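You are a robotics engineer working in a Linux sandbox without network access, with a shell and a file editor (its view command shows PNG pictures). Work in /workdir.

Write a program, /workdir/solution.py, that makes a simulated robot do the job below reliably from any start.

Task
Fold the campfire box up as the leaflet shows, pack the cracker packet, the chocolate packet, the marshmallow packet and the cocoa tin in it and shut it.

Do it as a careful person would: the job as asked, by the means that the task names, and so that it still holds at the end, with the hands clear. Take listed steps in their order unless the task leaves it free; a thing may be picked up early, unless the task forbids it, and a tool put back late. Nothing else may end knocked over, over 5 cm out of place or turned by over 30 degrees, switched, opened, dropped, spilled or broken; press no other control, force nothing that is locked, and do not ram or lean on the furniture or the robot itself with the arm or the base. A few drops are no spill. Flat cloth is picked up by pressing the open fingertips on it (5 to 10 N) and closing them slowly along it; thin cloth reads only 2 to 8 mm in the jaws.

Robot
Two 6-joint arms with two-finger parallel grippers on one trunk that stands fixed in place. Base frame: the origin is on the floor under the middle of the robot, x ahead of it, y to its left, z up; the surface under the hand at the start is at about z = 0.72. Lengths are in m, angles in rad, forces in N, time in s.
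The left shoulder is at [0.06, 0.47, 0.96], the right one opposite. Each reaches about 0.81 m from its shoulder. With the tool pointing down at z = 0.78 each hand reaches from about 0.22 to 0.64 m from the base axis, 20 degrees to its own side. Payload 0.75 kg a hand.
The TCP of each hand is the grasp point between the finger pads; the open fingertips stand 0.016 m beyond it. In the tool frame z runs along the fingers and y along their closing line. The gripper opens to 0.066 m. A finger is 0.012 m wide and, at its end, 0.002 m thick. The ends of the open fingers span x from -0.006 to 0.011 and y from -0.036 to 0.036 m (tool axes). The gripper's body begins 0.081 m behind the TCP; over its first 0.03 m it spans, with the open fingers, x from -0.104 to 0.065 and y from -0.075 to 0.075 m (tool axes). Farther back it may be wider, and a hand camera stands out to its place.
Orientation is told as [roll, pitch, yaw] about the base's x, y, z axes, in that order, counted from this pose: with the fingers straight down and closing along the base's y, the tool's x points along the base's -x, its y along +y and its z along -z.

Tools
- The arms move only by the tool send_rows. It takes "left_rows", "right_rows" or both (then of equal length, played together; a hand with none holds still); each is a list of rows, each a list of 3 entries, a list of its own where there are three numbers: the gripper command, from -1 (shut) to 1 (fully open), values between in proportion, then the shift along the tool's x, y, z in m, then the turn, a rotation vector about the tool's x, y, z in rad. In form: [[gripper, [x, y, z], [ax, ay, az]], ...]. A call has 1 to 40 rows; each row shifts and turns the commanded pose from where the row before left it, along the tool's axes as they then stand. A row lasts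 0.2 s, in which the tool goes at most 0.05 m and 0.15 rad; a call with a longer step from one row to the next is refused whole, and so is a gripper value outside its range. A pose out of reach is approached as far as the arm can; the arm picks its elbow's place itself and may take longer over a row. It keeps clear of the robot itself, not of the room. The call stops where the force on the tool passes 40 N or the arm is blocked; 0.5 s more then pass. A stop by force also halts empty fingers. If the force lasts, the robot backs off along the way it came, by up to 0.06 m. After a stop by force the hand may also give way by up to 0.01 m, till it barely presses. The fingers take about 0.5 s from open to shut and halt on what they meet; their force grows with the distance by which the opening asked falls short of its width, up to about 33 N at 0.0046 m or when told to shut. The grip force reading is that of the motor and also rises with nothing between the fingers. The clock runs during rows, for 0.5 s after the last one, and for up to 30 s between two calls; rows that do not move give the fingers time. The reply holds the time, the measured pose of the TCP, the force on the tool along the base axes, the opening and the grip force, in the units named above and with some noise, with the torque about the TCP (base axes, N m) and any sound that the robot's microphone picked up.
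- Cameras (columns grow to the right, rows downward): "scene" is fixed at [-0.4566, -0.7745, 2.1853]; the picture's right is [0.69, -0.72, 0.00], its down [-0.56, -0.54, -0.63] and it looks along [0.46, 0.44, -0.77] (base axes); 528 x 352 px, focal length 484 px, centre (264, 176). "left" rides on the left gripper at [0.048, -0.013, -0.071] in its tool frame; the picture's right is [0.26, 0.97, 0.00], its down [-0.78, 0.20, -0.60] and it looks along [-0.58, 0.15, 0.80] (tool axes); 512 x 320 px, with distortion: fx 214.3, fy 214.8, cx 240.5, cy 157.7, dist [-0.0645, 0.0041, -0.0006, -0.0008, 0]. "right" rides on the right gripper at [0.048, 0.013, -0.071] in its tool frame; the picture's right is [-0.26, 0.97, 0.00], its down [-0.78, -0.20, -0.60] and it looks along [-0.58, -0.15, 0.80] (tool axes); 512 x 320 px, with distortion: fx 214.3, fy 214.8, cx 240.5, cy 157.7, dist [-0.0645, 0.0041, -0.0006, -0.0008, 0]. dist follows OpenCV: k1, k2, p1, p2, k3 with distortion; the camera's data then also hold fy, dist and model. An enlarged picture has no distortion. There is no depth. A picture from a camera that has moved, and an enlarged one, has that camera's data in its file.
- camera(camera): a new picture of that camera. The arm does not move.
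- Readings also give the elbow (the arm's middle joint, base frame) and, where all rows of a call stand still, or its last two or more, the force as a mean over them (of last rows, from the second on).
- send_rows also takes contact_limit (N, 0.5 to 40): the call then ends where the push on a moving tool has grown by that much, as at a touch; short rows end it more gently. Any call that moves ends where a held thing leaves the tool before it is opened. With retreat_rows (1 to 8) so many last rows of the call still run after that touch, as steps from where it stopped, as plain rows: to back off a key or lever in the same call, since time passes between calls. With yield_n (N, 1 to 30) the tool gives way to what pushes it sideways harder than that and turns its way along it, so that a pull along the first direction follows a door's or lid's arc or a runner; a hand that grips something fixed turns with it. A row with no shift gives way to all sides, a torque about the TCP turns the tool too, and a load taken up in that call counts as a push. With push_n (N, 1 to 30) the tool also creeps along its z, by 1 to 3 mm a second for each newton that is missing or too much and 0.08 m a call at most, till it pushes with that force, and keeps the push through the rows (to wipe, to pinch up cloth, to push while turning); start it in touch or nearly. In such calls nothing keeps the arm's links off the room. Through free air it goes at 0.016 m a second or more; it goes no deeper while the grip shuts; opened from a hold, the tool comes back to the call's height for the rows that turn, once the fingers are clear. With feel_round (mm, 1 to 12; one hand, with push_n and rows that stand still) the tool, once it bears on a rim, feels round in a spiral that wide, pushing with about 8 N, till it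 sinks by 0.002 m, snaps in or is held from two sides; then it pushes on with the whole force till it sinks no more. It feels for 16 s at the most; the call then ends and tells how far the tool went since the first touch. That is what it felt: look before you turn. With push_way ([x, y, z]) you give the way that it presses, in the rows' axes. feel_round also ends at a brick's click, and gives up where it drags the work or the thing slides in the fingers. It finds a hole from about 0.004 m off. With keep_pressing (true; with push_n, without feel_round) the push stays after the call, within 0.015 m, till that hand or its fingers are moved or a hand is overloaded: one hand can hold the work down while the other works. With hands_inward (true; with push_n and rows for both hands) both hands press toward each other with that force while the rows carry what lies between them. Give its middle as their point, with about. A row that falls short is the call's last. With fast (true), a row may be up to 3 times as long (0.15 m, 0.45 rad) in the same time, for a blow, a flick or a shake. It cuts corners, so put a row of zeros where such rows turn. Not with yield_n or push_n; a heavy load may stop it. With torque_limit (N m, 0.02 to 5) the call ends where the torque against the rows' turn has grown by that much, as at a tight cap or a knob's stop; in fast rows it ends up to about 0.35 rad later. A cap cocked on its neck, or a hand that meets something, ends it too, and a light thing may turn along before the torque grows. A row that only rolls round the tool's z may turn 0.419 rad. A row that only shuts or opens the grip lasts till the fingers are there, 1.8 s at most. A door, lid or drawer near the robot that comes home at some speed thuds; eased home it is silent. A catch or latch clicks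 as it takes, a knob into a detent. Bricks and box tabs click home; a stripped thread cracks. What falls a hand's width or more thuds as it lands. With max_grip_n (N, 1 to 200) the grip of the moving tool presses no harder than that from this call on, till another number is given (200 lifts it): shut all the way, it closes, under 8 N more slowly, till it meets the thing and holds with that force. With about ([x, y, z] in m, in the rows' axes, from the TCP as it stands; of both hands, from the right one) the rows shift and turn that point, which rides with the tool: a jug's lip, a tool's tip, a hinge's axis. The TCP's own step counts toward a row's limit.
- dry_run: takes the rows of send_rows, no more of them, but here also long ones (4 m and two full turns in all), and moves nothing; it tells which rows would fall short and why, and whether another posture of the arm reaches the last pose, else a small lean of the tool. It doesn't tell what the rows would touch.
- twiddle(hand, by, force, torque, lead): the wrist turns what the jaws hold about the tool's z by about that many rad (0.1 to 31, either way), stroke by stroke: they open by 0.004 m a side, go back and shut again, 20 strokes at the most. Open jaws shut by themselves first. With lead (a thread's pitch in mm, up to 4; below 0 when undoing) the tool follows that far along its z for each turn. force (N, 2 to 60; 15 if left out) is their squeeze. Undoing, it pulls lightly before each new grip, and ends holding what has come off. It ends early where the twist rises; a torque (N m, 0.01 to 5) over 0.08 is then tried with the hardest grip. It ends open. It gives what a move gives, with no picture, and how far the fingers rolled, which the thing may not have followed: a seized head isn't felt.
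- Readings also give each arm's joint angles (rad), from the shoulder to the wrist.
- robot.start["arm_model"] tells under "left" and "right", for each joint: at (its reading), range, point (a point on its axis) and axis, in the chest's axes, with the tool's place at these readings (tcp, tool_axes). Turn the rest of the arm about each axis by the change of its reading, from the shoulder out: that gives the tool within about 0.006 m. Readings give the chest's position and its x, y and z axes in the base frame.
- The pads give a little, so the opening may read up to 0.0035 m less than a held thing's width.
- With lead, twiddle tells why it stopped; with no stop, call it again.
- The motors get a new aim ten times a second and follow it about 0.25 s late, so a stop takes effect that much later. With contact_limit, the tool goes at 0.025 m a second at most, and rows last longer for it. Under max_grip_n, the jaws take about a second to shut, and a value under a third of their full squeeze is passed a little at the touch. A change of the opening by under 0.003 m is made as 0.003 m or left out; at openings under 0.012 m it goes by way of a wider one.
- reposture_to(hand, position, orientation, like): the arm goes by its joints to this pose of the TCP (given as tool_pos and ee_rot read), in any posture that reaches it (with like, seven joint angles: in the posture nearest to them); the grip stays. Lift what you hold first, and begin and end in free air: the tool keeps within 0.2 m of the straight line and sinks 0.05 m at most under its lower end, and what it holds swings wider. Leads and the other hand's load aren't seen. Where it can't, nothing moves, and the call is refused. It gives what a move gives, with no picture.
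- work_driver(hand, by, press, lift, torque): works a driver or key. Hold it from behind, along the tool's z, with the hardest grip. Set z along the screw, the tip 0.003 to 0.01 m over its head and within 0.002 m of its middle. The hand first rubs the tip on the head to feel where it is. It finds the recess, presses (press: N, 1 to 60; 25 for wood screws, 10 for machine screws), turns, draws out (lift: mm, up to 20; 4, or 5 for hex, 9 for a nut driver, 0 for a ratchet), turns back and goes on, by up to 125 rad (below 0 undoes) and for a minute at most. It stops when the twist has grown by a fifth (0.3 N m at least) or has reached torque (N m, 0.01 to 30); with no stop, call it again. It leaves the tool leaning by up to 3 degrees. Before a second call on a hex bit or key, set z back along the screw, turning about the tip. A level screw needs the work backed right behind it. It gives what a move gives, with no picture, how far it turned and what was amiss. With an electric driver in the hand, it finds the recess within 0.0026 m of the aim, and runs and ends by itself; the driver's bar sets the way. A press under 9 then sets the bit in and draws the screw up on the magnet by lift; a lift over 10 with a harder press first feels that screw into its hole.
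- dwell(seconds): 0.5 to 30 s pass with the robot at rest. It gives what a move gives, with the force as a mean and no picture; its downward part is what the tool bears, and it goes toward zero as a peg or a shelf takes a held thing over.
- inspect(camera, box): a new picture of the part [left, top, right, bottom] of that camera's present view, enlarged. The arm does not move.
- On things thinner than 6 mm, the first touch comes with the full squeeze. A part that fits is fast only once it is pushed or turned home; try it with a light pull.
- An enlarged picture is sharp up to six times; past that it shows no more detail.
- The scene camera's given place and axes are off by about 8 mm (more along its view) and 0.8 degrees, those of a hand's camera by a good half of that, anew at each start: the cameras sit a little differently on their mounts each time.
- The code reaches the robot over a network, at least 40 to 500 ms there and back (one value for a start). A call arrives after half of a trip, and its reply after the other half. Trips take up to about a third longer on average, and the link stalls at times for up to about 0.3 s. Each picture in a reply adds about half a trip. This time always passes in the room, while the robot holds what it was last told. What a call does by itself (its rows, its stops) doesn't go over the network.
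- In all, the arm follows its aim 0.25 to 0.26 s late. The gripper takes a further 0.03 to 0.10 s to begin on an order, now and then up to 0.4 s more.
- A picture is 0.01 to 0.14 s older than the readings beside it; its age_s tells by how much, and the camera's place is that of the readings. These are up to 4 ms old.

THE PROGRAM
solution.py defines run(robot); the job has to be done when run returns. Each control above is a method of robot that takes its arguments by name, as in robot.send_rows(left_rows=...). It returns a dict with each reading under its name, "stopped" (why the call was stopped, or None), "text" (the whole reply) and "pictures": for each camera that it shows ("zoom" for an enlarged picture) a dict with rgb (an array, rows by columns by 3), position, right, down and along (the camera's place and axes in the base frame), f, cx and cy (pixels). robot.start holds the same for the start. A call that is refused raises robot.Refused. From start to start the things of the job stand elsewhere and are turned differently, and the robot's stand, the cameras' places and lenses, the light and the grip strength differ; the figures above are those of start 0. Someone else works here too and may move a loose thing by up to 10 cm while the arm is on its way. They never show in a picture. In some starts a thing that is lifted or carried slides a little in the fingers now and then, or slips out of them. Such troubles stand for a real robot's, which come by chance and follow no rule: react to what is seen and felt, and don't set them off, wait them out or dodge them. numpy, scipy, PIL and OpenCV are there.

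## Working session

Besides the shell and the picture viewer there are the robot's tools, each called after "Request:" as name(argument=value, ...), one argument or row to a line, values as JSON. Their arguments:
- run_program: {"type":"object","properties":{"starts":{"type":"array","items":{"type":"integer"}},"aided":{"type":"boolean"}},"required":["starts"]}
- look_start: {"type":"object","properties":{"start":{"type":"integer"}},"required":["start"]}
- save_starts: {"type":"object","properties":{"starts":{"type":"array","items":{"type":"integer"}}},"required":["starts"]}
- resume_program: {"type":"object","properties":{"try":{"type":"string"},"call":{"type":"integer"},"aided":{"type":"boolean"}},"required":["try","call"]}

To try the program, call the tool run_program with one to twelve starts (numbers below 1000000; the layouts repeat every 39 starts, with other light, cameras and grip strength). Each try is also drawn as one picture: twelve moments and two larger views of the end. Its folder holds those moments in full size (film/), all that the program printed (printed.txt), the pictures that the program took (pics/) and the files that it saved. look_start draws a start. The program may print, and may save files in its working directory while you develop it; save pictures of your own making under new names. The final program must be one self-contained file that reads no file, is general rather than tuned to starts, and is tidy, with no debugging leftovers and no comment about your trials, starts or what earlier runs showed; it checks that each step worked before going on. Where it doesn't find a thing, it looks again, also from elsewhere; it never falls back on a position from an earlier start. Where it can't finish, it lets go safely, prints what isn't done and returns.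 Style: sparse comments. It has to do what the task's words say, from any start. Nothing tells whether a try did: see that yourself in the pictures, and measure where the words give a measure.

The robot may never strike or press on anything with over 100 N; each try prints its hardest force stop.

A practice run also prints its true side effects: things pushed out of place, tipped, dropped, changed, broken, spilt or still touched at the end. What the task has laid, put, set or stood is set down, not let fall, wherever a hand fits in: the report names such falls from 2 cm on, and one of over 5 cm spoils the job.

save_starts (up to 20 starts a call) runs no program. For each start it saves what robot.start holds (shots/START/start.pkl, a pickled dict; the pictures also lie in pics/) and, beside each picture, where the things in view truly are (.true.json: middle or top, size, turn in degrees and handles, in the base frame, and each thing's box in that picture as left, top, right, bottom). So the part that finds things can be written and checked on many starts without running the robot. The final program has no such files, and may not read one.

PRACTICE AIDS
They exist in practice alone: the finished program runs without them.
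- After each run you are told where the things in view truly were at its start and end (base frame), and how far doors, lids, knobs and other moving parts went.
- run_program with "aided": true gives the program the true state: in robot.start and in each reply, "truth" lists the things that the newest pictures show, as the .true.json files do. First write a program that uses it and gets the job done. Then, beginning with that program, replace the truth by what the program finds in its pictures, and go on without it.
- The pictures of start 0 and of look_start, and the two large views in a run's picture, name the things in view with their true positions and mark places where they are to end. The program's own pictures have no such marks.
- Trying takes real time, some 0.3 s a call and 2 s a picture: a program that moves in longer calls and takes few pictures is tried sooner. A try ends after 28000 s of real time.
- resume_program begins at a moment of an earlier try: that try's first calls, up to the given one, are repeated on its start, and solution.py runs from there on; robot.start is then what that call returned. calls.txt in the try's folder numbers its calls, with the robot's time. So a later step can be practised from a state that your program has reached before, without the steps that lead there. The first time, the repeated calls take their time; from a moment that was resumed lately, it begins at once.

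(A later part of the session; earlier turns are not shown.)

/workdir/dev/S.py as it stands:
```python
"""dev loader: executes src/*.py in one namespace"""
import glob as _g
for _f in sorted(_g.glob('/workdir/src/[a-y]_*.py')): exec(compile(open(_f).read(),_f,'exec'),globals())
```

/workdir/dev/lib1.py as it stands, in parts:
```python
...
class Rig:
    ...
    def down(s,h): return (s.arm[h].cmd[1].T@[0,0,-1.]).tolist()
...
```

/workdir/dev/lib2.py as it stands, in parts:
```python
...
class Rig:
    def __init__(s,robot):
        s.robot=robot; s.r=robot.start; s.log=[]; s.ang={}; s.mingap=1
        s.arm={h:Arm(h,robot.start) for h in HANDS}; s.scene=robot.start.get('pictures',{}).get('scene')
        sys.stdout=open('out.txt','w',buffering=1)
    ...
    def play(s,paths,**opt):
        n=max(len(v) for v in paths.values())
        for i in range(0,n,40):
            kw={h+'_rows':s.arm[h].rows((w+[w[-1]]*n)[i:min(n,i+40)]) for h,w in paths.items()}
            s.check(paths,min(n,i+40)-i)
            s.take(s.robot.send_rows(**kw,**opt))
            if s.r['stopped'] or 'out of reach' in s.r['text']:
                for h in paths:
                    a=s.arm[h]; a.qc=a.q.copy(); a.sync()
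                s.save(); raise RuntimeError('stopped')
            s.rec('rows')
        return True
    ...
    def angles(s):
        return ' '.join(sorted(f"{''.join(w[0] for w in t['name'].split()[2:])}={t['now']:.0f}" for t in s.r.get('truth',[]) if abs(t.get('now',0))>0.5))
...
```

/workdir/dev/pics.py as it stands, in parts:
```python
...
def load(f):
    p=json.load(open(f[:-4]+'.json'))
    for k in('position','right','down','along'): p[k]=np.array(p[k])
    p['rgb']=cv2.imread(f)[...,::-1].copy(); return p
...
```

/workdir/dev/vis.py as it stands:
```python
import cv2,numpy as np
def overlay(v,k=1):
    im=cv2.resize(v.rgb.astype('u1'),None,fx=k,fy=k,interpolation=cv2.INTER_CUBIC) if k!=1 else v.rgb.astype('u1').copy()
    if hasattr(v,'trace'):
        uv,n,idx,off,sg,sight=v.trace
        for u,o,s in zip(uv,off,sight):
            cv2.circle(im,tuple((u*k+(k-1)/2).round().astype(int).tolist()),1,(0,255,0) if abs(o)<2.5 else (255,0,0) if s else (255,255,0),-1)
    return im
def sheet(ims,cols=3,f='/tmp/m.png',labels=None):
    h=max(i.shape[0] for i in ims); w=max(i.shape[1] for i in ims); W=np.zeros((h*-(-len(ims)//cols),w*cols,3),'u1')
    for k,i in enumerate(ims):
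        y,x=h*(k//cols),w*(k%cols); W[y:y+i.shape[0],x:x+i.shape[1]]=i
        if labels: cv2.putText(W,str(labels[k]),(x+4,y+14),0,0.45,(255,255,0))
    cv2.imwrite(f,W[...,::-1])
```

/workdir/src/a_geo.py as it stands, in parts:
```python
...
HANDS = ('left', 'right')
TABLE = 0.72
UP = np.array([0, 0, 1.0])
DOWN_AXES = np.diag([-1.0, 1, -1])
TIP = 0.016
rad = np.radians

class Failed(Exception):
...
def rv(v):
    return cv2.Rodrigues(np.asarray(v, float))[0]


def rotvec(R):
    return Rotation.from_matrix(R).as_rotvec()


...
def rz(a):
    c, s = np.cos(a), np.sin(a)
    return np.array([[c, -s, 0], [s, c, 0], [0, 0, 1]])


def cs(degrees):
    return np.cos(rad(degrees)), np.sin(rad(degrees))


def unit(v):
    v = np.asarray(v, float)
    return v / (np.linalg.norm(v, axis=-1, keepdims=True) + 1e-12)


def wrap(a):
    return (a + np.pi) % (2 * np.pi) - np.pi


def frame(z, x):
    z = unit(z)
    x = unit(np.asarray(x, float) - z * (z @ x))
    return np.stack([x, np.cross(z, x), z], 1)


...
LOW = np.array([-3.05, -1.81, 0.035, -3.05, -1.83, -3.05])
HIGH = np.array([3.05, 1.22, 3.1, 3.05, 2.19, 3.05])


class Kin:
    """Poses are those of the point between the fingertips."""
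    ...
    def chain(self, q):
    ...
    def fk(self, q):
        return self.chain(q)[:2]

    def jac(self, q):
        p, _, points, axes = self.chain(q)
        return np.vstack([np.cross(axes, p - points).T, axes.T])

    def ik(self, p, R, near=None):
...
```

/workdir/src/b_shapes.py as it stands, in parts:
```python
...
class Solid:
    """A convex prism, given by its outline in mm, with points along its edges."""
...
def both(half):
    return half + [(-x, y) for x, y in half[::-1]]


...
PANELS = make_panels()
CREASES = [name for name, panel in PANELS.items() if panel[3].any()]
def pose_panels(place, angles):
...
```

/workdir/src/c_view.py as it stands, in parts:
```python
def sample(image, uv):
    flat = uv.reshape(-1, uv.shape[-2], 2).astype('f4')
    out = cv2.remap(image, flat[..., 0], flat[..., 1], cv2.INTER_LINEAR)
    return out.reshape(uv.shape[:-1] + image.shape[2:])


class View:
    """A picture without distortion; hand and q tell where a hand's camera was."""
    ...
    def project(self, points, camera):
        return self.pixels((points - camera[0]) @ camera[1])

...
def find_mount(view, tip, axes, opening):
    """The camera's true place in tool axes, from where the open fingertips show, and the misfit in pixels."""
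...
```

View /tmp/m.png

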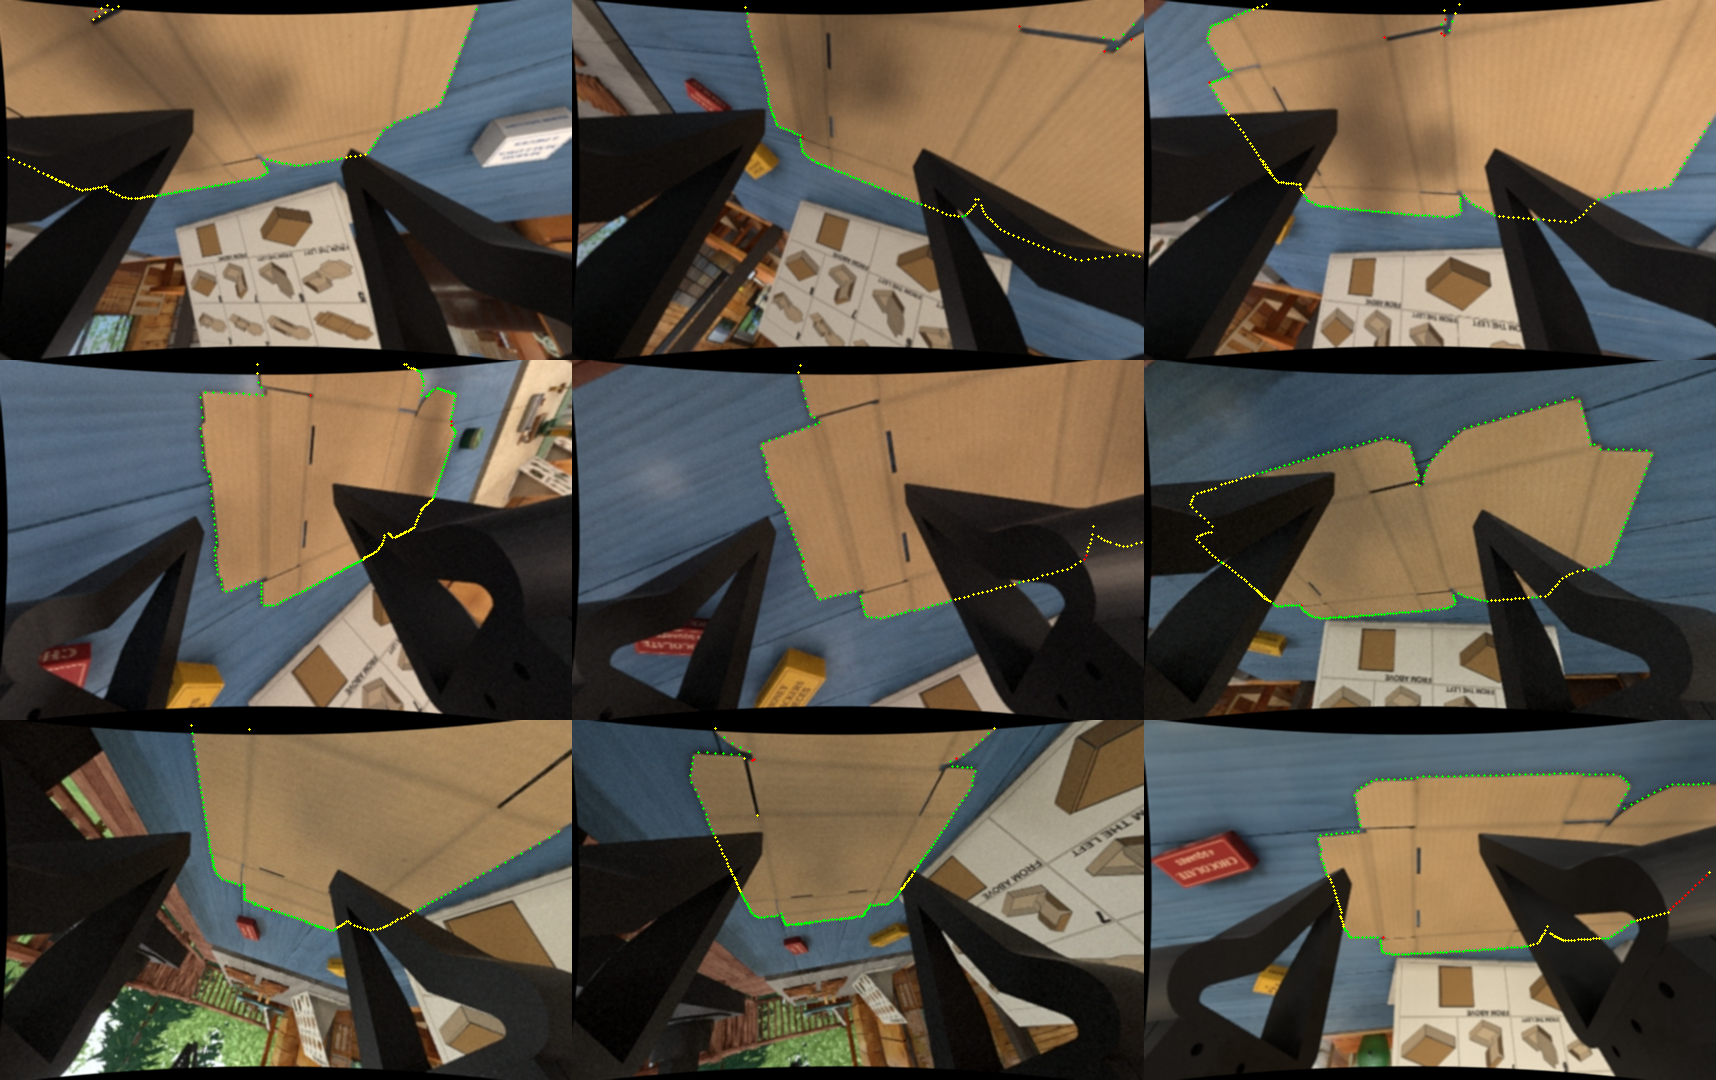

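```bash
cd /workdir; cat > /tmp/t3.py <<'E'
import sys; sys.path.insert(0,'/workdir/dev')
from S import *
import pickle
D=pickle.load(open('/tmp/cal.pkl','rb')); C={'011_start2':[0.41,-0.009,0.72],'011_start13':[0.466,0.004,0.72]}
np.set_printoptions(linewidth=200,suppress=True)
def model(d,z,opt):
    r=int(d['run']!='011_start2'); a=2*r+(d['h']=='right'); K=Kin(d['K']); q=d['q']
    p,R,P,A=K.chain(q); G=-np.cross(A,p-0.136*R[:,2]-P)[:,2]
    u=z[6+15*a:21+15*a]; dq=u[:6]+G*z[66:72]*opt[0]
    p1,R1=K.fk(q+dq); R1=R1@rv(u[6:9]*opt[1]); 
    p1=K.S+rv(u[12:15]*opt[3])@(p1-K.S)+u[9:12]*opt[2]; R1=rv(u[12:15]*opt[3])@R1
    b=z[3*r:3*r+3]; c=np.array(C[d['run']]); p1=c+rz(-b[2])@(p1-c-[b[0],b[1],0]); R1=rz(-b[2])@R1
    return np.r_[p1-p,rotvec(R1@R.T)]
sd=np.r_[[.0004,.0004,.006]*2,([.05]*6+[.006]*3+[.004]*3+[.01]*3)*4,[.05]*6]
for opt in ((0,0,0,0),(0,1,0,0),(1,1,0,0),(1,1,1,0),(1,1,1,1)):
    W=[np.linalg.inv(np.linalg.cholesky(d['P']+np.diag([.0003]*3+[.001]*3)**2)) for d in D]
    f=lambda z:np.concatenate([w@(model(d,z,opt)-d['x']) for d,w in zip(D,W)]+[z/sd])
    s=least_squares(f,np.zeros(72),x_scale=sd,loss='soft_l1'); e=np.array([model(d,s.x,opt)-d['x'] for d in D])*([1000]*3+[57.3]*3)
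    print(opt,'chi %.2f'%np.sqrt((s.fun[:288]**2).mean()),np.sqrt((e**2).mean(0)).round(2),'flex',(s.x[66:]*1000).round(0),'box',(s.x[:6]*1000).round(1))
    for a in range(4): print('   ',(s.x[6+15*a:21+15*a]*1000).round(0))
E
python3 /tmp/t3.py
```

```text
(0, 0, 0, 0) chi 1.39 [1.01 1.21 1.01 0.31 0.32 0.18] flex [0. 0. 0. 0. 0. 0.] box [-2.  -2.2 -1.1  4.3 -2.5 -3.8]
    [-10.  -7.   7.  11.  -7.  55.   0.  -0.   0.   0.  -0.  -0.   0.   0.  -0.]
    [-30.   5. -10.  46.  65. -13.   0.  -0.   0.   0.   0.  -0.   0.   0.  -0.]
    [ -5. -10.   6.  -0. -39.   5.  -0.   0.   0.   0.  -0.  -0.  -0.  -0.   0.]
    [ 18.  -2.   0. -51. -18.  32.   0.   0.   0.   0.   0.   0.   0.   0.   0.]
(0, 1, 0, 0) chi 0.80 [0.71 1.27 0.95 0.24 0.2  0.16] flex [0. 0. 0. 0. 0. 0.] box [-2.1 -1.9 -1.   4.1 -2.4 -2. ]
    [-8. -7.  7. 13. -6. 54.  5. -2.  1.  0.  0.  0. -0.  0. -0.]
    [-30.   4. -10.  45.  63. -11.  -3.   8.  -0.   0.   0.  -0.  -0.   0.  -0.]
    [ -6.  -7.   4.  -0. -35.   3.  -5. -10.   0.  -0.  -0.  -0.   0.   0.  -0.]
    [ 18.  -1.  -0. -54. -18.  31.  -6.  -1.   0.   0.   0.   0.   0.   0.   0.]
(1, 1, 0, 0) chi 0.77 [0.7  1.27 0.89 0.23 0.19 0.16] flex [ 0.  7.  4. 21. 26.  0.] box [-2.9 -1.7 -1.4  3.5 -2.2 -2.2]
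    [ -9. -12.   9.  13.  -7.  55.   6.  -2.   1.  -0.  -0.   0.   0.  -0.   0.]
    [-28.  -1.  -9.  45.  62. -10.  -3.   8.  -0.   0.  -0.   0.   0.   0.  -0.]
    [ -7. -12.   5.  -1. -36.   3.  -5. -10.   0.   0.  -0.   0.  -0.   0.  -0.]
    [ 19.  -5.   1. -54. -18.  33.  -6.  -0.   0.   0.   0.  -0.   0.   0.   0.]
(1, 1, 1, 0) chi 0.63 [0.67 1.11 0.75 0.2  0.21 0.16] flex [-0.  2.  5. 34. 30.  0.] box [-0.1 -0.   0.9  0.1 -0.   1.1]
    [-8. -5.  5. 12. -8. 54.  6. -2.  1.  2.  2.  1.  0. -0. -0.]
    [-23.   6.  -6.  47.  60.  -8.  -4.   7.  -0.   6.   1.   4.  -0.  -0.   0.]
    [ -0.  -4.  -1.  -1. -35.   6.  -5. -10.   0.  -7.   1.   1.  -0.  -0.  -0.]
    [ 19.   2.  -1. -54. -19.  30.  -7.  -1.   0.  -3.   2.   2.  -0.   0.   0.]
(1, 1, 1, 1) chi 0.58 [0.64 1.07 0.74 0.19 0.19 0.16] flex [ 0.  2. -1. 41. 30.  0.] box [-0.  -0.   0.8  0.1 -0.   1.1]
    [-8.  1.  6. 12. -8. 54.  6. -1.  1.  2.  2.  1. -4. -5. -0.]
    [-21.   6.  -4.  48.  60.  -7.  -4.   7.  -0.   7.   1.   3.  -0.  -3.  -1.]
    [ -0.  -1.   1.   1. -36.   5.  -7.  -8.   0.  -7.   1.   1.  -5.   2.  -0.]
    [ 20.  -2.   1. -52. -18.  32.  -8.  -1.   0.  -3.   2.   1.  -3.  -2.   1.]
```

```bash
cd /workdir
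python3 - <<'E'
s=open('/workdir/src/a_geo.py').read()
s=s.replace("TIP = 0.016\n","TIP, TIP_X = 0.016, 0.0039\n")
s=s.replace('''    def jac(self, q):
        p, _, points, axes = self.chain(q)
        return np.vstack([np.cross(axes, p - points).T, axes.T])
''','''    def levers(self, q):
        """The tip's motion per joint, and each joint's lever to the hand's weight."""
        p, R, points, axes = self.chain(q)
        return np.cross(axes, p - points), -np.cross(axes, p - 0.136 * R[:, 2] - points)[:, 2]

    def true(self, q, error):
        """The middle of the fingertips' ends, given the arm's six joint offsets and the shift of its shoulder."""
        p, R = self.fk(q + error[:6] + FLEX * self.levers(q)[1])
        return p + error[6:9] + TIP_X * R[:, 0], R

    def solve(self, p, R, error, near=None):
        q = self.ik(p - error[6:9] - TIP_X * R[:, 0], R, near)
        return q - error[:6] - FLEX * self.levers(q)[1]
''')
s=s.replace("HIGH = np.array([3.05, 1.22, 3.1, 3.05, 2.19, 3.05])\n","HIGH = np.array([3.05, 1.22, 3.1, 3.05, 2.19, 3.05])\nSTIFFNESS = np.array([65, 400, 300, 45, 60, 30.0])\nFLEX = np.array([0, 0.002, 0.003, 0.035, 0.03, 0])\n")
s=s.replace("import cv2\n","from functools import lru_cache\n\nimport cv2\n",1)
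open('/workdir/src/a_geo.py','w').write(s)
E
cat > src/e_world.py <<'E'
class World:
    """A Kalman filter over the errors of arms and cameras, the places of things and the creases' angles."""

    def __init__(self):
        arm = [0.025, 0.007, 0.008, 0.045, 0.045, 0.04, 0.005, 0.003, 0.003, 0.006, 0.006, 0.003]
        sigmas = {'left': arm, 'right': arm, 'scene': [0.01] * 3 + [0.012] * 3, 'jitter': [0] * 6, 'box': [0] * 3}
        sigmas.update({name: [0] for name in CREASES})
        sigmas.update({name: [0] * 3 for name in ITEMS})
        ends = np.cumsum([len(s) for s in sigmas.values()])
        self.at = {name: np.arange(end - len(s), end) for (name, s), end in zip(sigmas.items(), ends)}
        self.x, self.P = np.zeros(ends[-1]), np.diag(np.concatenate(list(sigmas.values())) ** 2)
        self.kin, self.mount = {}, {}

    def __getitem__(self, name):
        return self.x[self.at[name]]

    def guess(self, name, value, sigma):
        i = self.at[name]
        self.x[i], self.P[i], self.P[:, i] = value, 0, 0
        self.blur(name, sigma)

    def blur(self, name, sigma):
        self.P[self.at[name], self.at[name]] += np.square(sigma)

    def sigma(self, name):
        return np.sqrt(self.P[self.at[name], self.at[name]])

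    def angle(self, crease):
        return float(np.degrees(self[crease][0]))

    def expect(self, crease, degrees, sigma=5):
        self.guess(crease, rad(degrees), rad(sigma))

    def point(self, x, y, z=0):
        return np.r_[self['box'][:2], TABLE] + self.way(x, y, z) / 1000

    def way(self, x, y, z=0):
        return rz(self['box'][2]) @ [x, y, z]

    def camera(self, view, x=None):
        x = self.x if x is None else x
        error, jitter = x[self.at[view.hand or 'scene']], x[self.at['jitter']]
        if view.hand is None:
            return view.eye + error[:3], rv(error[3:]) @ view.axes
        p, R = self.kin[view.hand].true(view.q, error)
        Q = R @ rv(error[9:] + jitter[3:])
        offset, turn = self.mount[view.hand]
        return p - TIP_X * R[:, 0] + jitter[:3] + Q @ offset, Q @ turn

    def solids(self, thing, x=None):
        x = self.x if x is None else x
        place = x[self.at[thing]]
        if thing == 'box':
            return pose_panels(place, [x[self.at[name][0]] for name in CREASES])
        return [(ITEMS[thing].solid, np.r_[place[:2], TABLE], rz(place[2]))]

    def match(self, view, thing):
        """The state that this view suggests, its covariance, the points matched and their share."""
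        self.guess('jitter', 0, [0.0004] * 3 + [0.002] * 3 if view.hand else 0)
        names = [view.hand or 'scene', 'jitter', thing] + (CREASES if thing == 'box' else [])
        i = np.concatenate([self.at[name] for name in names])
        i = i[self.P[i, i] > 1e-12]

        def scene(part):
            x = self.x.copy()
            x[i] = part
            return self.camera(view, x), self.solids(thing, x)

        before = self.P[np.ix_(i, i)]
        mean, cov, count, share = fit(view, scene, self.x[i], before, card_edges if thing == 'box' else item_edges)
        gain = np.linalg.solve(before + 1e-14 * np.eye(len(i)), self.P[i]).T
        return self.x + gain @ (mean - self.x[i]), self.P - gain @ (before - cov) @ gain.T, count, share

    def see(self, view, thing='box', least=25):
        x, P, count, share = self.match(view, thing)
        good = count >= least and share > 0.7
        if good:
            self.x, self.P = x, (P + P.T) / 2
        return good

    def plan_view(self, view, height=0.0):
        """The picture laid onto a level plane over the table, cell by cell of GRID."""
        camera = self.camera(view)
        cells = np.dstack([GRID, np.full(GRID.shape[:2], TABLE + height)])
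        return sample(view.rgb, view.project(cells, camera))

    def find_blank(self, view):
        r, g, b = np.moveaxis(self.plan_view(view) + 2, -1, 0)
        tan = (r > 45) & (np.abs(np.log(r / g) - 0.24) < 0.16) & (np.abs(np.log(b / g) + 0.38) < 0.24)
        evidence = np.pad(tan.astype('f4') - ((b > 1.1 * r) & (b > 50)), 100)
        best = 0, None
        for yaw in rad(np.arange(0, 360, 3)):
            shape = np.zeros((201, 201), 'u1')
            for solid, _, _, _ in PANELS.values():
                cv2.fillConvexPoly(shape, np.int32((solid.outline @ rz(yaw)[:2, :2].T / CELL + 100.5)[:, ::-1]), 1)
            ring = cv2.dilate(shape, np.ones((9, 9), 'u1')) - shape
            score = cv2.matchTemplate(evidence, shape.astype('f4') - ring * (ring > 0) * np.float32(1.5), cv2.TM_CCORR)
            if score.max() > best[0] * shape.sum():
                best = score.max() / shape.sum(), np.r_[GRID[np.unravel_index(score.argmax(), score.shape)], yaw]
        return best[1] if best[0] > 0.35 else None


CELL = 0.004
GRID = np.mgrid[0.1:0.85:CELL, -0.8:0.8:CELL].transpose(1, 2, 0)
E
cat >> src/b_shapes.py <<'E'


class Item:
    def __init__(self, length, width, height, round_=False):
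        self.length, self.width, self.height, self.round = length / 1000, width / 1000, height / 1000, round_
        outline = ([np.multiply(cs(a), width / 2) for a in range(0, 360, 18)] if round_
                   else both([(length / 2, -width / 2), (length / 2, width / 2)]))
        self.solid = Solid(outline, self.height, 0.004)


ITEMS = {'cracker packet': Item(105, 54, 28), 'chocolate packet': Item(90, 40, 18),
         'marshmallow packet': Item(58, 52, 28), 'cocoa tin': Item(45, 45, 28, True)}
E
cat > src/f_arm.py <<'E'
@lru_cache(None)
def hand_shape(opening_mm):
    """The hand as boxes [low, high] in tool axes from the fingertips, and as points."""
    boxes = [[-20, -76, -118, 20, 76, -88], [38, -14, -112, 66, 14, -82], [-116, -26, -158, -38, 26, -108],
             [-42, -40, -216, 42, 40, -118]]
    half = opening_mm / 2
    for near, far, x0, x1, thick in ((0, 8, -4, 10, 5), (8, 20, -11, 13, 10), (20, 45, -20, 20, 20), (45, 88, -28, 28, 26)):
        boxes += [[x0, half, -far, x1, half + thick, -near], [x0, -half - thick, -far, x1, -half, -near]]
    boxes = np.array(boxes, float).reshape(-1, 2, 3) / 1000 - (TIP_X, 0, 0)
    grids = [np.meshgrid(*[np.linspace(a, b, int((b - a) / 0.025) + 2) for a, b in zip(*box)]) for box in boxes]
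    return boxes, np.vstack([np.stack(grid, -1).reshape(-1, 3) for grid in grids])


def hand_points(p, R, grip):
    return hand_shape(round(33 * (grip + 1) / 4) * 4)[1] @ R.T + p


def gap(one, other):
    least = 1
    for a, (p, R, grip) in ((one, other), (other, one)):
        local = ((hand_points(*a) - p) @ R)[:, None]
        boxes = hand_shape(round(33 * (grip + 1) / 4) * 4)[0]
        least = min(least, np.linalg.norm(np.maximum(boxes[:, 0] - local, local - boxes[:, 1]).clip(0), axis=2).min())
    return least


def jaws(mm):
    return float(np.clip(mm / 33 - 1, -1, 1))


FREE = np.zeros(3)


class Arm:
    """Turns paths of (tip, axes, grip, push) into rows, leading the soft joints by their sag, friction and load."""

    def __init__(self, name, start, world):
        self.name, self.world = name, world
        self.side = 1 if name == 'left' else -1
        self.sign = np.array([-1, 1, 1, -1, 1, -1.0]) if name == 'left' else np.ones(6)
        self.kin = world.kin[name] = Kin(np.add(start['chest position'], [0.06, 0.47 * self.side, 0]))
        self.way, self.grip = np.zeros(6), 1.0
        self.read(start)
        self.sync(self.q + self.lead(self.q, FREE))

    def read(self, reply):
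        value = lambda key: np.array(reply[f'{self.name}_{key}'], float)
        R = Rotation.from_euler('xyz', value('ee_rot')).as_matrix() @ DOWN_AXES
        self.q = self.kin.ik(value('tool_pos') + TIP * R[:, 2], R, value('joint angles')[[0, 1, 3, 4, 5, 6]] * self.sign)
        self.force, self.torque, self.opening = value('ft_force'), value('torque'), 1000 * float(value('opening'))

    def lead(self, q, push):
        motion, weight = self.kin.levers(q)
        friction = np.abs(weight) * [0, 29, 27, 0, 0, 0] + [2.5, 0, 0, 3, 3, 3]
        return (weight * [0, -38, -37, -30, -65, 0] + self.way * friction) / 1000 + motion @ push / STIFFNESS

    def sync(self, command):
        self.command, self.aim, self.push = command, self.q.copy(), FREE
        self.bias = command - self.q - self.lead(self.q, FREE)

    def pose(self, q=None):
        return self.kin.true(self.q if q is None else q, self.world[self.name])

    def solve(self, p, R, near=None):
        return self.kin.solve(p, R, self.world[self.name], near)

    def room(self, poses):
        """The least room, in rad, to the joint limits, the straight wrist and the robot's own platform."""
        least = 1
        for p, R, grip, *_ in poses:
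            q, points = self.solve(p, R) + [0, 0.04, 0, 0, 0, 0], hand_points(p, R, grip)
            platform = np.maximum(points[:, 0] - 0.183, points[:, 2] - 0.85).min()
            least = min(least, (q - LOW).min(), (HIGH - q).min(), q[4] - 0.25, 10 * platform)
        return least

    def path(self, waypoints, step, turn):
        last, out = (*self.pose(self.aim), self.grip, self.push), []
        for point in waypoints:
            new = [old if value is None else value for old, value in zip(last, (*point, None, None, None))]
            shift, spin, more = new[0] - last[0], rotvec(last[1].T @ new[1]), new[3] - last[3]
            count = int(max(np.linalg.norm(v) / most for v, most in ((shift, step), (spin, turn), (more, 4)))) + 1
            out += [(last[0] + shift * t, last[1] @ rv(spin * t), new[2], last[3] + more * t)
                    for t in np.arange(1, count + 1) / count]
            last = new
        return out

    def rows(self, path):
        rows = []
        for p, R, grip, push in path:
            q = self.solve(p, R, self.aim)
            loading = self.kin.levers(q)[0] @ (push - self.push) / STIFFNESS
            self.way = np.clip(self.way + (q - self.aim + 0.3 * loading) / 0.002, -1, 1)
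            self.aim, self.push, self.grip, self.bias = q, push, grip, 0.7 * self.bias
            p0, R0 = self.kin.fk(self.command)
            self.command = q + self.lead(q, push) + self.bias
            p1, R1 = self.kin.fk(self.command)
            shift = R0.T @ (p1 - p0 - TIP * (R1[:, 2] - R0[:, 2]))
            rows.append([float(grip), shift.tolist(), rotvec(R0.T @ R1).tolist()])
        return rows
E
cat > src/g_rig.py <<'E'
class Stopped(Failed):
    pass


class Rig:
    def __init__(self, robot):
        self.robot, self.world, self.reply = robot, World(), robot.start
        self.arms = {hand: Arm(hand, robot.start, self.world) for hand in HANDS}
        self.scene = View(robot.start['pictures']['scene'])
        self.unsure = set()

    def take(self, reply):
        self.reply = reply
        for arm in self.arms.values():
            arm.read(reply)

    def vet(self, paths):
        for k in range(len(next(iter(paths.values()))) - 1, -1, -2):
            poses = [paths[hand][k][:3] if hand in paths else (*arm.pose(), arm.grip) for hand, arm in self.arms.items()]
            if gap(*poses) < 0.003:
                raise Failed('the hands would meet')
        for hand, path in paths.items():
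            q = self.arms[hand].aim
            for p, R, _, _ in path:
                q = self.arms[hand].solve(p, R, q)
                if (q < LOW).any() or (q > HIGH).any():
                    raise Failed(f'a pose is out of the {hand} arm\'s reach')

    def go(self, moves, step=0.03, turn=0.09, **options):
        """Plays {arm: waypoints}; a waypoint is (tip, axes, grip, push), where None or nothing keeps the last."""
        paths = {arm.name: arm.path(points, step, turn) for arm, points in moves.items()}
        count = max(map(len, paths.values()))
        paths = {hand: path + path[-1:] * (count - len(path)) for hand, path in paths.items()}
        self.vet(paths)
        for first in range(0, count, 40):
            rows = {f'{hand}_rows': self.arms[hand].rows(path[first:first + 40]) for hand, path in paths.items()}
            try:
                self.take(self.robot.send_rows(**rows, **options))
                trouble = self.reply['stopped'] or ('out of reach' in self.reply['text'] and 'out of reach')
            except self.robot.Refused as refusal:
                trouble = str(refusal)
            if trouble:
                for arm in moves:
                    arm.sync(arm.q.copy())
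                self.unsure |= set(moves)
                raise Stopped(trouble)

    def reset(self, arm):
        """Makes the commanded pose known again; the hand has to be in free air."""
        p, R = arm.kin.fk(arm.q)
        q = arm.q
        self.take(self.robot.reposture_to(hand=arm.name, position=(p - TIP * R[:, 2]).tolist(),
                                          orientation=Rotation.from_matrix(R @ DOWN_AXES).as_euler('xyz').tolist(),
                                          like=np.insert(q * arm.sign, 2, 0).tolist()))
        arm.way = np.clip(arm.way + (arm.q - q) / 0.002, -1, 1)
        arm.sync(q)
        self.unsure.discard(arm)

    def above(self, arm, p, R, grip, clear):
        p = p + UP * max(0, TABLE + clear - hand_points(p, R, grip)[:, 2].min())
        inward = unit((arm.kin.S - p) * [1, 1, 0])
        options = [p + inward * d for d in (0, 0.02, 0.04, 0.07, 0.1)]
        return max(options, key=lambda o: min(arm.room([(o, R, grip)]), 0.05))

    def travel(self, arm, p, R, grip=None, clear=0.11):
        """Up till the hand clears this height, over by the joints, and down."""
        grip = arm.grip if grip is None else grip
        here, axes = arm.pose(arm.aim)
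        points = [(self.above(arm, here, axes, arm.grip, clear), axes, None, FREE)]
        if arm in self.unsure:
            self.go({arm: points})
            self.reset(arm)
        a, b = arm.solve(*points[0][:2], arm.aim), arm.solve(self.above(arm, p, R, grip, clear), R)
        for q in np.linspace(a, b, int(np.abs(b - a).max() / 0.07) + 2)[1:]:
            tip, axes = arm.pose(q)
            points.append((tip + UP * max(0, TABLE + clear - hand_points(tip, axes, grip)[:, 2].min()), axes, grip))
        self.go({arm: points + [(p, R)]}, 0.04, 0.12)

    def park(self, arm, clear=0.11):
        self.travel(arm, np.array([0.3, 0.5 * arm.side, TABLE + 0.2]), frame(-UP, [-1, 0, 0]), None, clear)

    def look(self, arm):
        return View(self.robot.camera(camera=arm.name)['pictures'][arm.name], arm.name, arm.q)

    def overview(self, centre=None, radius=0.3):
        if centre is None:
            return View(self.robot.camera(camera='scene')['pictures']['scene'])
        camera = self.world.camera(self.scene)
        uv, r = self.scene.project(centre, camera), radius * self.scene.f / np.linalg.norm(centre - camera[0])
        size = np.array(self.scene.rgb.shape[1::-1])
        box = np.r_[np.clip(uv - r, 0, size - 20), np.clip(uv + r, 20, size)].astype(int).tolist()
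        return View(self.robot.inspect(camera='scene', box=box)['pictures']['zoom'])
E
cat > /tmp/t4.py <<'E'
import sys; sys.path.insert(0,'/workdir/dev')
from S import *
from vis import *
import pickle,json,time
ims=[];lab=[]
for s in range(39):
    st=pickle.load(open(f'/workdir/shots/{s}/start.pkl','rb')); T={t['name']:t for t in json.load(open(f'/workdir/shots/{s}/pics/000_scene.true.json'))['things']} if 0 else None
    tr=json.load(open(f'/workdir/shots/{s}/pics/000_scene.true.json')); tr=tr if isinstance(tr,list) else tr[list(tr)[-1]]
    b=[t for t in tr if t['name']=='campfire box'][0]
    w=World(); arms={h:Arm(h,st,w) for h in HANDS}; v=View(st['pictures']['scene']); t=time.time(); pl=w.find_blank(v)
    if pl is None: print(s,'none'); continue
    w.guess('box',pl,[.03,.03,.08]); r=[w.see(v)]
    for h in HANDS:
        hv=View(st['pictures'][h],h,arms[h].q); w.mount[h]=find_mount(hv,*arms[h].kin.fk(arms[h].q),arms[h].opening/1000)[:2]; r.append(w.see(hv))
    e=lambda p:'%.0f %.0f %.1f'%(*(p[:2]-b['centre'][:2])*1000,np.degrees(wrap(p[2]-rad(b['yaw']))))
    print(s,e(pl),'|',e(w['box']),''.join('+' if x else '-' for x in r),end=' ;  ' if s%3!=2 else '\n')
    im=w.plan_view(v).astype('u1')[::-1,::-1].copy(); ims.append(im); lab.append(s)
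sheet(ims[:20],4,labels=lab)
E
python3 /tmp/t4.py
```

```text
0 -6 -24 1.0 | 10 -1 0.4 +++ ;  1 11 -27 0.0 | 1 -3 -0.0 -++ ;  2 6 13 1.0 | -2 6 0.6 +++
3 11 15 2.0 | 9 6 0.8 +++ ;  4 -16 1 -1.0 | 4 -2 -0.3 +++ ;  5 36 -11 1.0 | 8 1 0.4 +++
6 4 -8 0.0 | -1 -1 0.2 +++ ;  7 2 -16 -1.0 | 9 -3 1.0 +++ ;  8 -9 -13 -1.0 | -3 -4 0.3 +++
9 -5 -1 -1.0 | 5 0 -1.0 -++ ;  10 3 9 -1.0 | 1 -2 -0.3 +++ ;  11 9 1 1.0 | 9 0 0.0 +++
12 -3 -6 0.0 | -2 -2 -0.2 +++ ;  13 18 20 0.0 | 8 0 0.3 +++ ;  14 -6 19 -1.0 | -0 0 -0.0 +++
15 22 -1 -2.0 | 1 -2 0.0 -++ ;  16 12 15 -2.0 | -1 -3 -0.9 +++ ;  17 -5 -16 -2.0 | -0 -10 -0.8 +++
18 -23 17 0.0 | -2 -0 -0.7 +++ ;  19 -53 -15 1.0 | -6 -3 -0.1 +++ ;  20 12 1 0.0 | 3 -2 0.1 +++
21 -9 5 2.0 | 1 0 0.8 +++ ;  22 -4 -11 1.0 | -2 -4 -0.2 +++ ;  23 -1 4 0.0 | -1 4 0.9 +++
24 -0 33 1.0 | 2 -1 -0.4 +++ ;  25 6 1 1.0 | 3 -3 0.3 +++ ;  26 -2 -15 0.0 | 2 -4 0.6 +++
27 -6 7 -1.0 | -2 8 0.1 +++ ;  28 -11 -8 1.0 | 3 -0 0.7 +++ ;  29 19 46 -1.0 | 6 2 -0.2 +++
30 -3 -6 0.0 | -7 4 0.0 +++ ;  31 -2 -14 -1.0 | 5 -5 -1.1 +++ ;  32 5 9 -1.0 | 5 -1 -0.0 +++
33 34 -4 -1.0 | 7 -2 0.4 +++ ;  34 -5 -5 1.0 | 6 -2 -0.2 +++ ;  35 9 -19 -1.0 | 6 -7 0.0 +++
36 15 -22 -1.0 | 10 -3 -0.2 +++ ;  37 11 -7 -1.0 | 5 -1 0.3 +++ ;  38 -6 -7 -2.0 | 4 -2 -0.3 +++
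```

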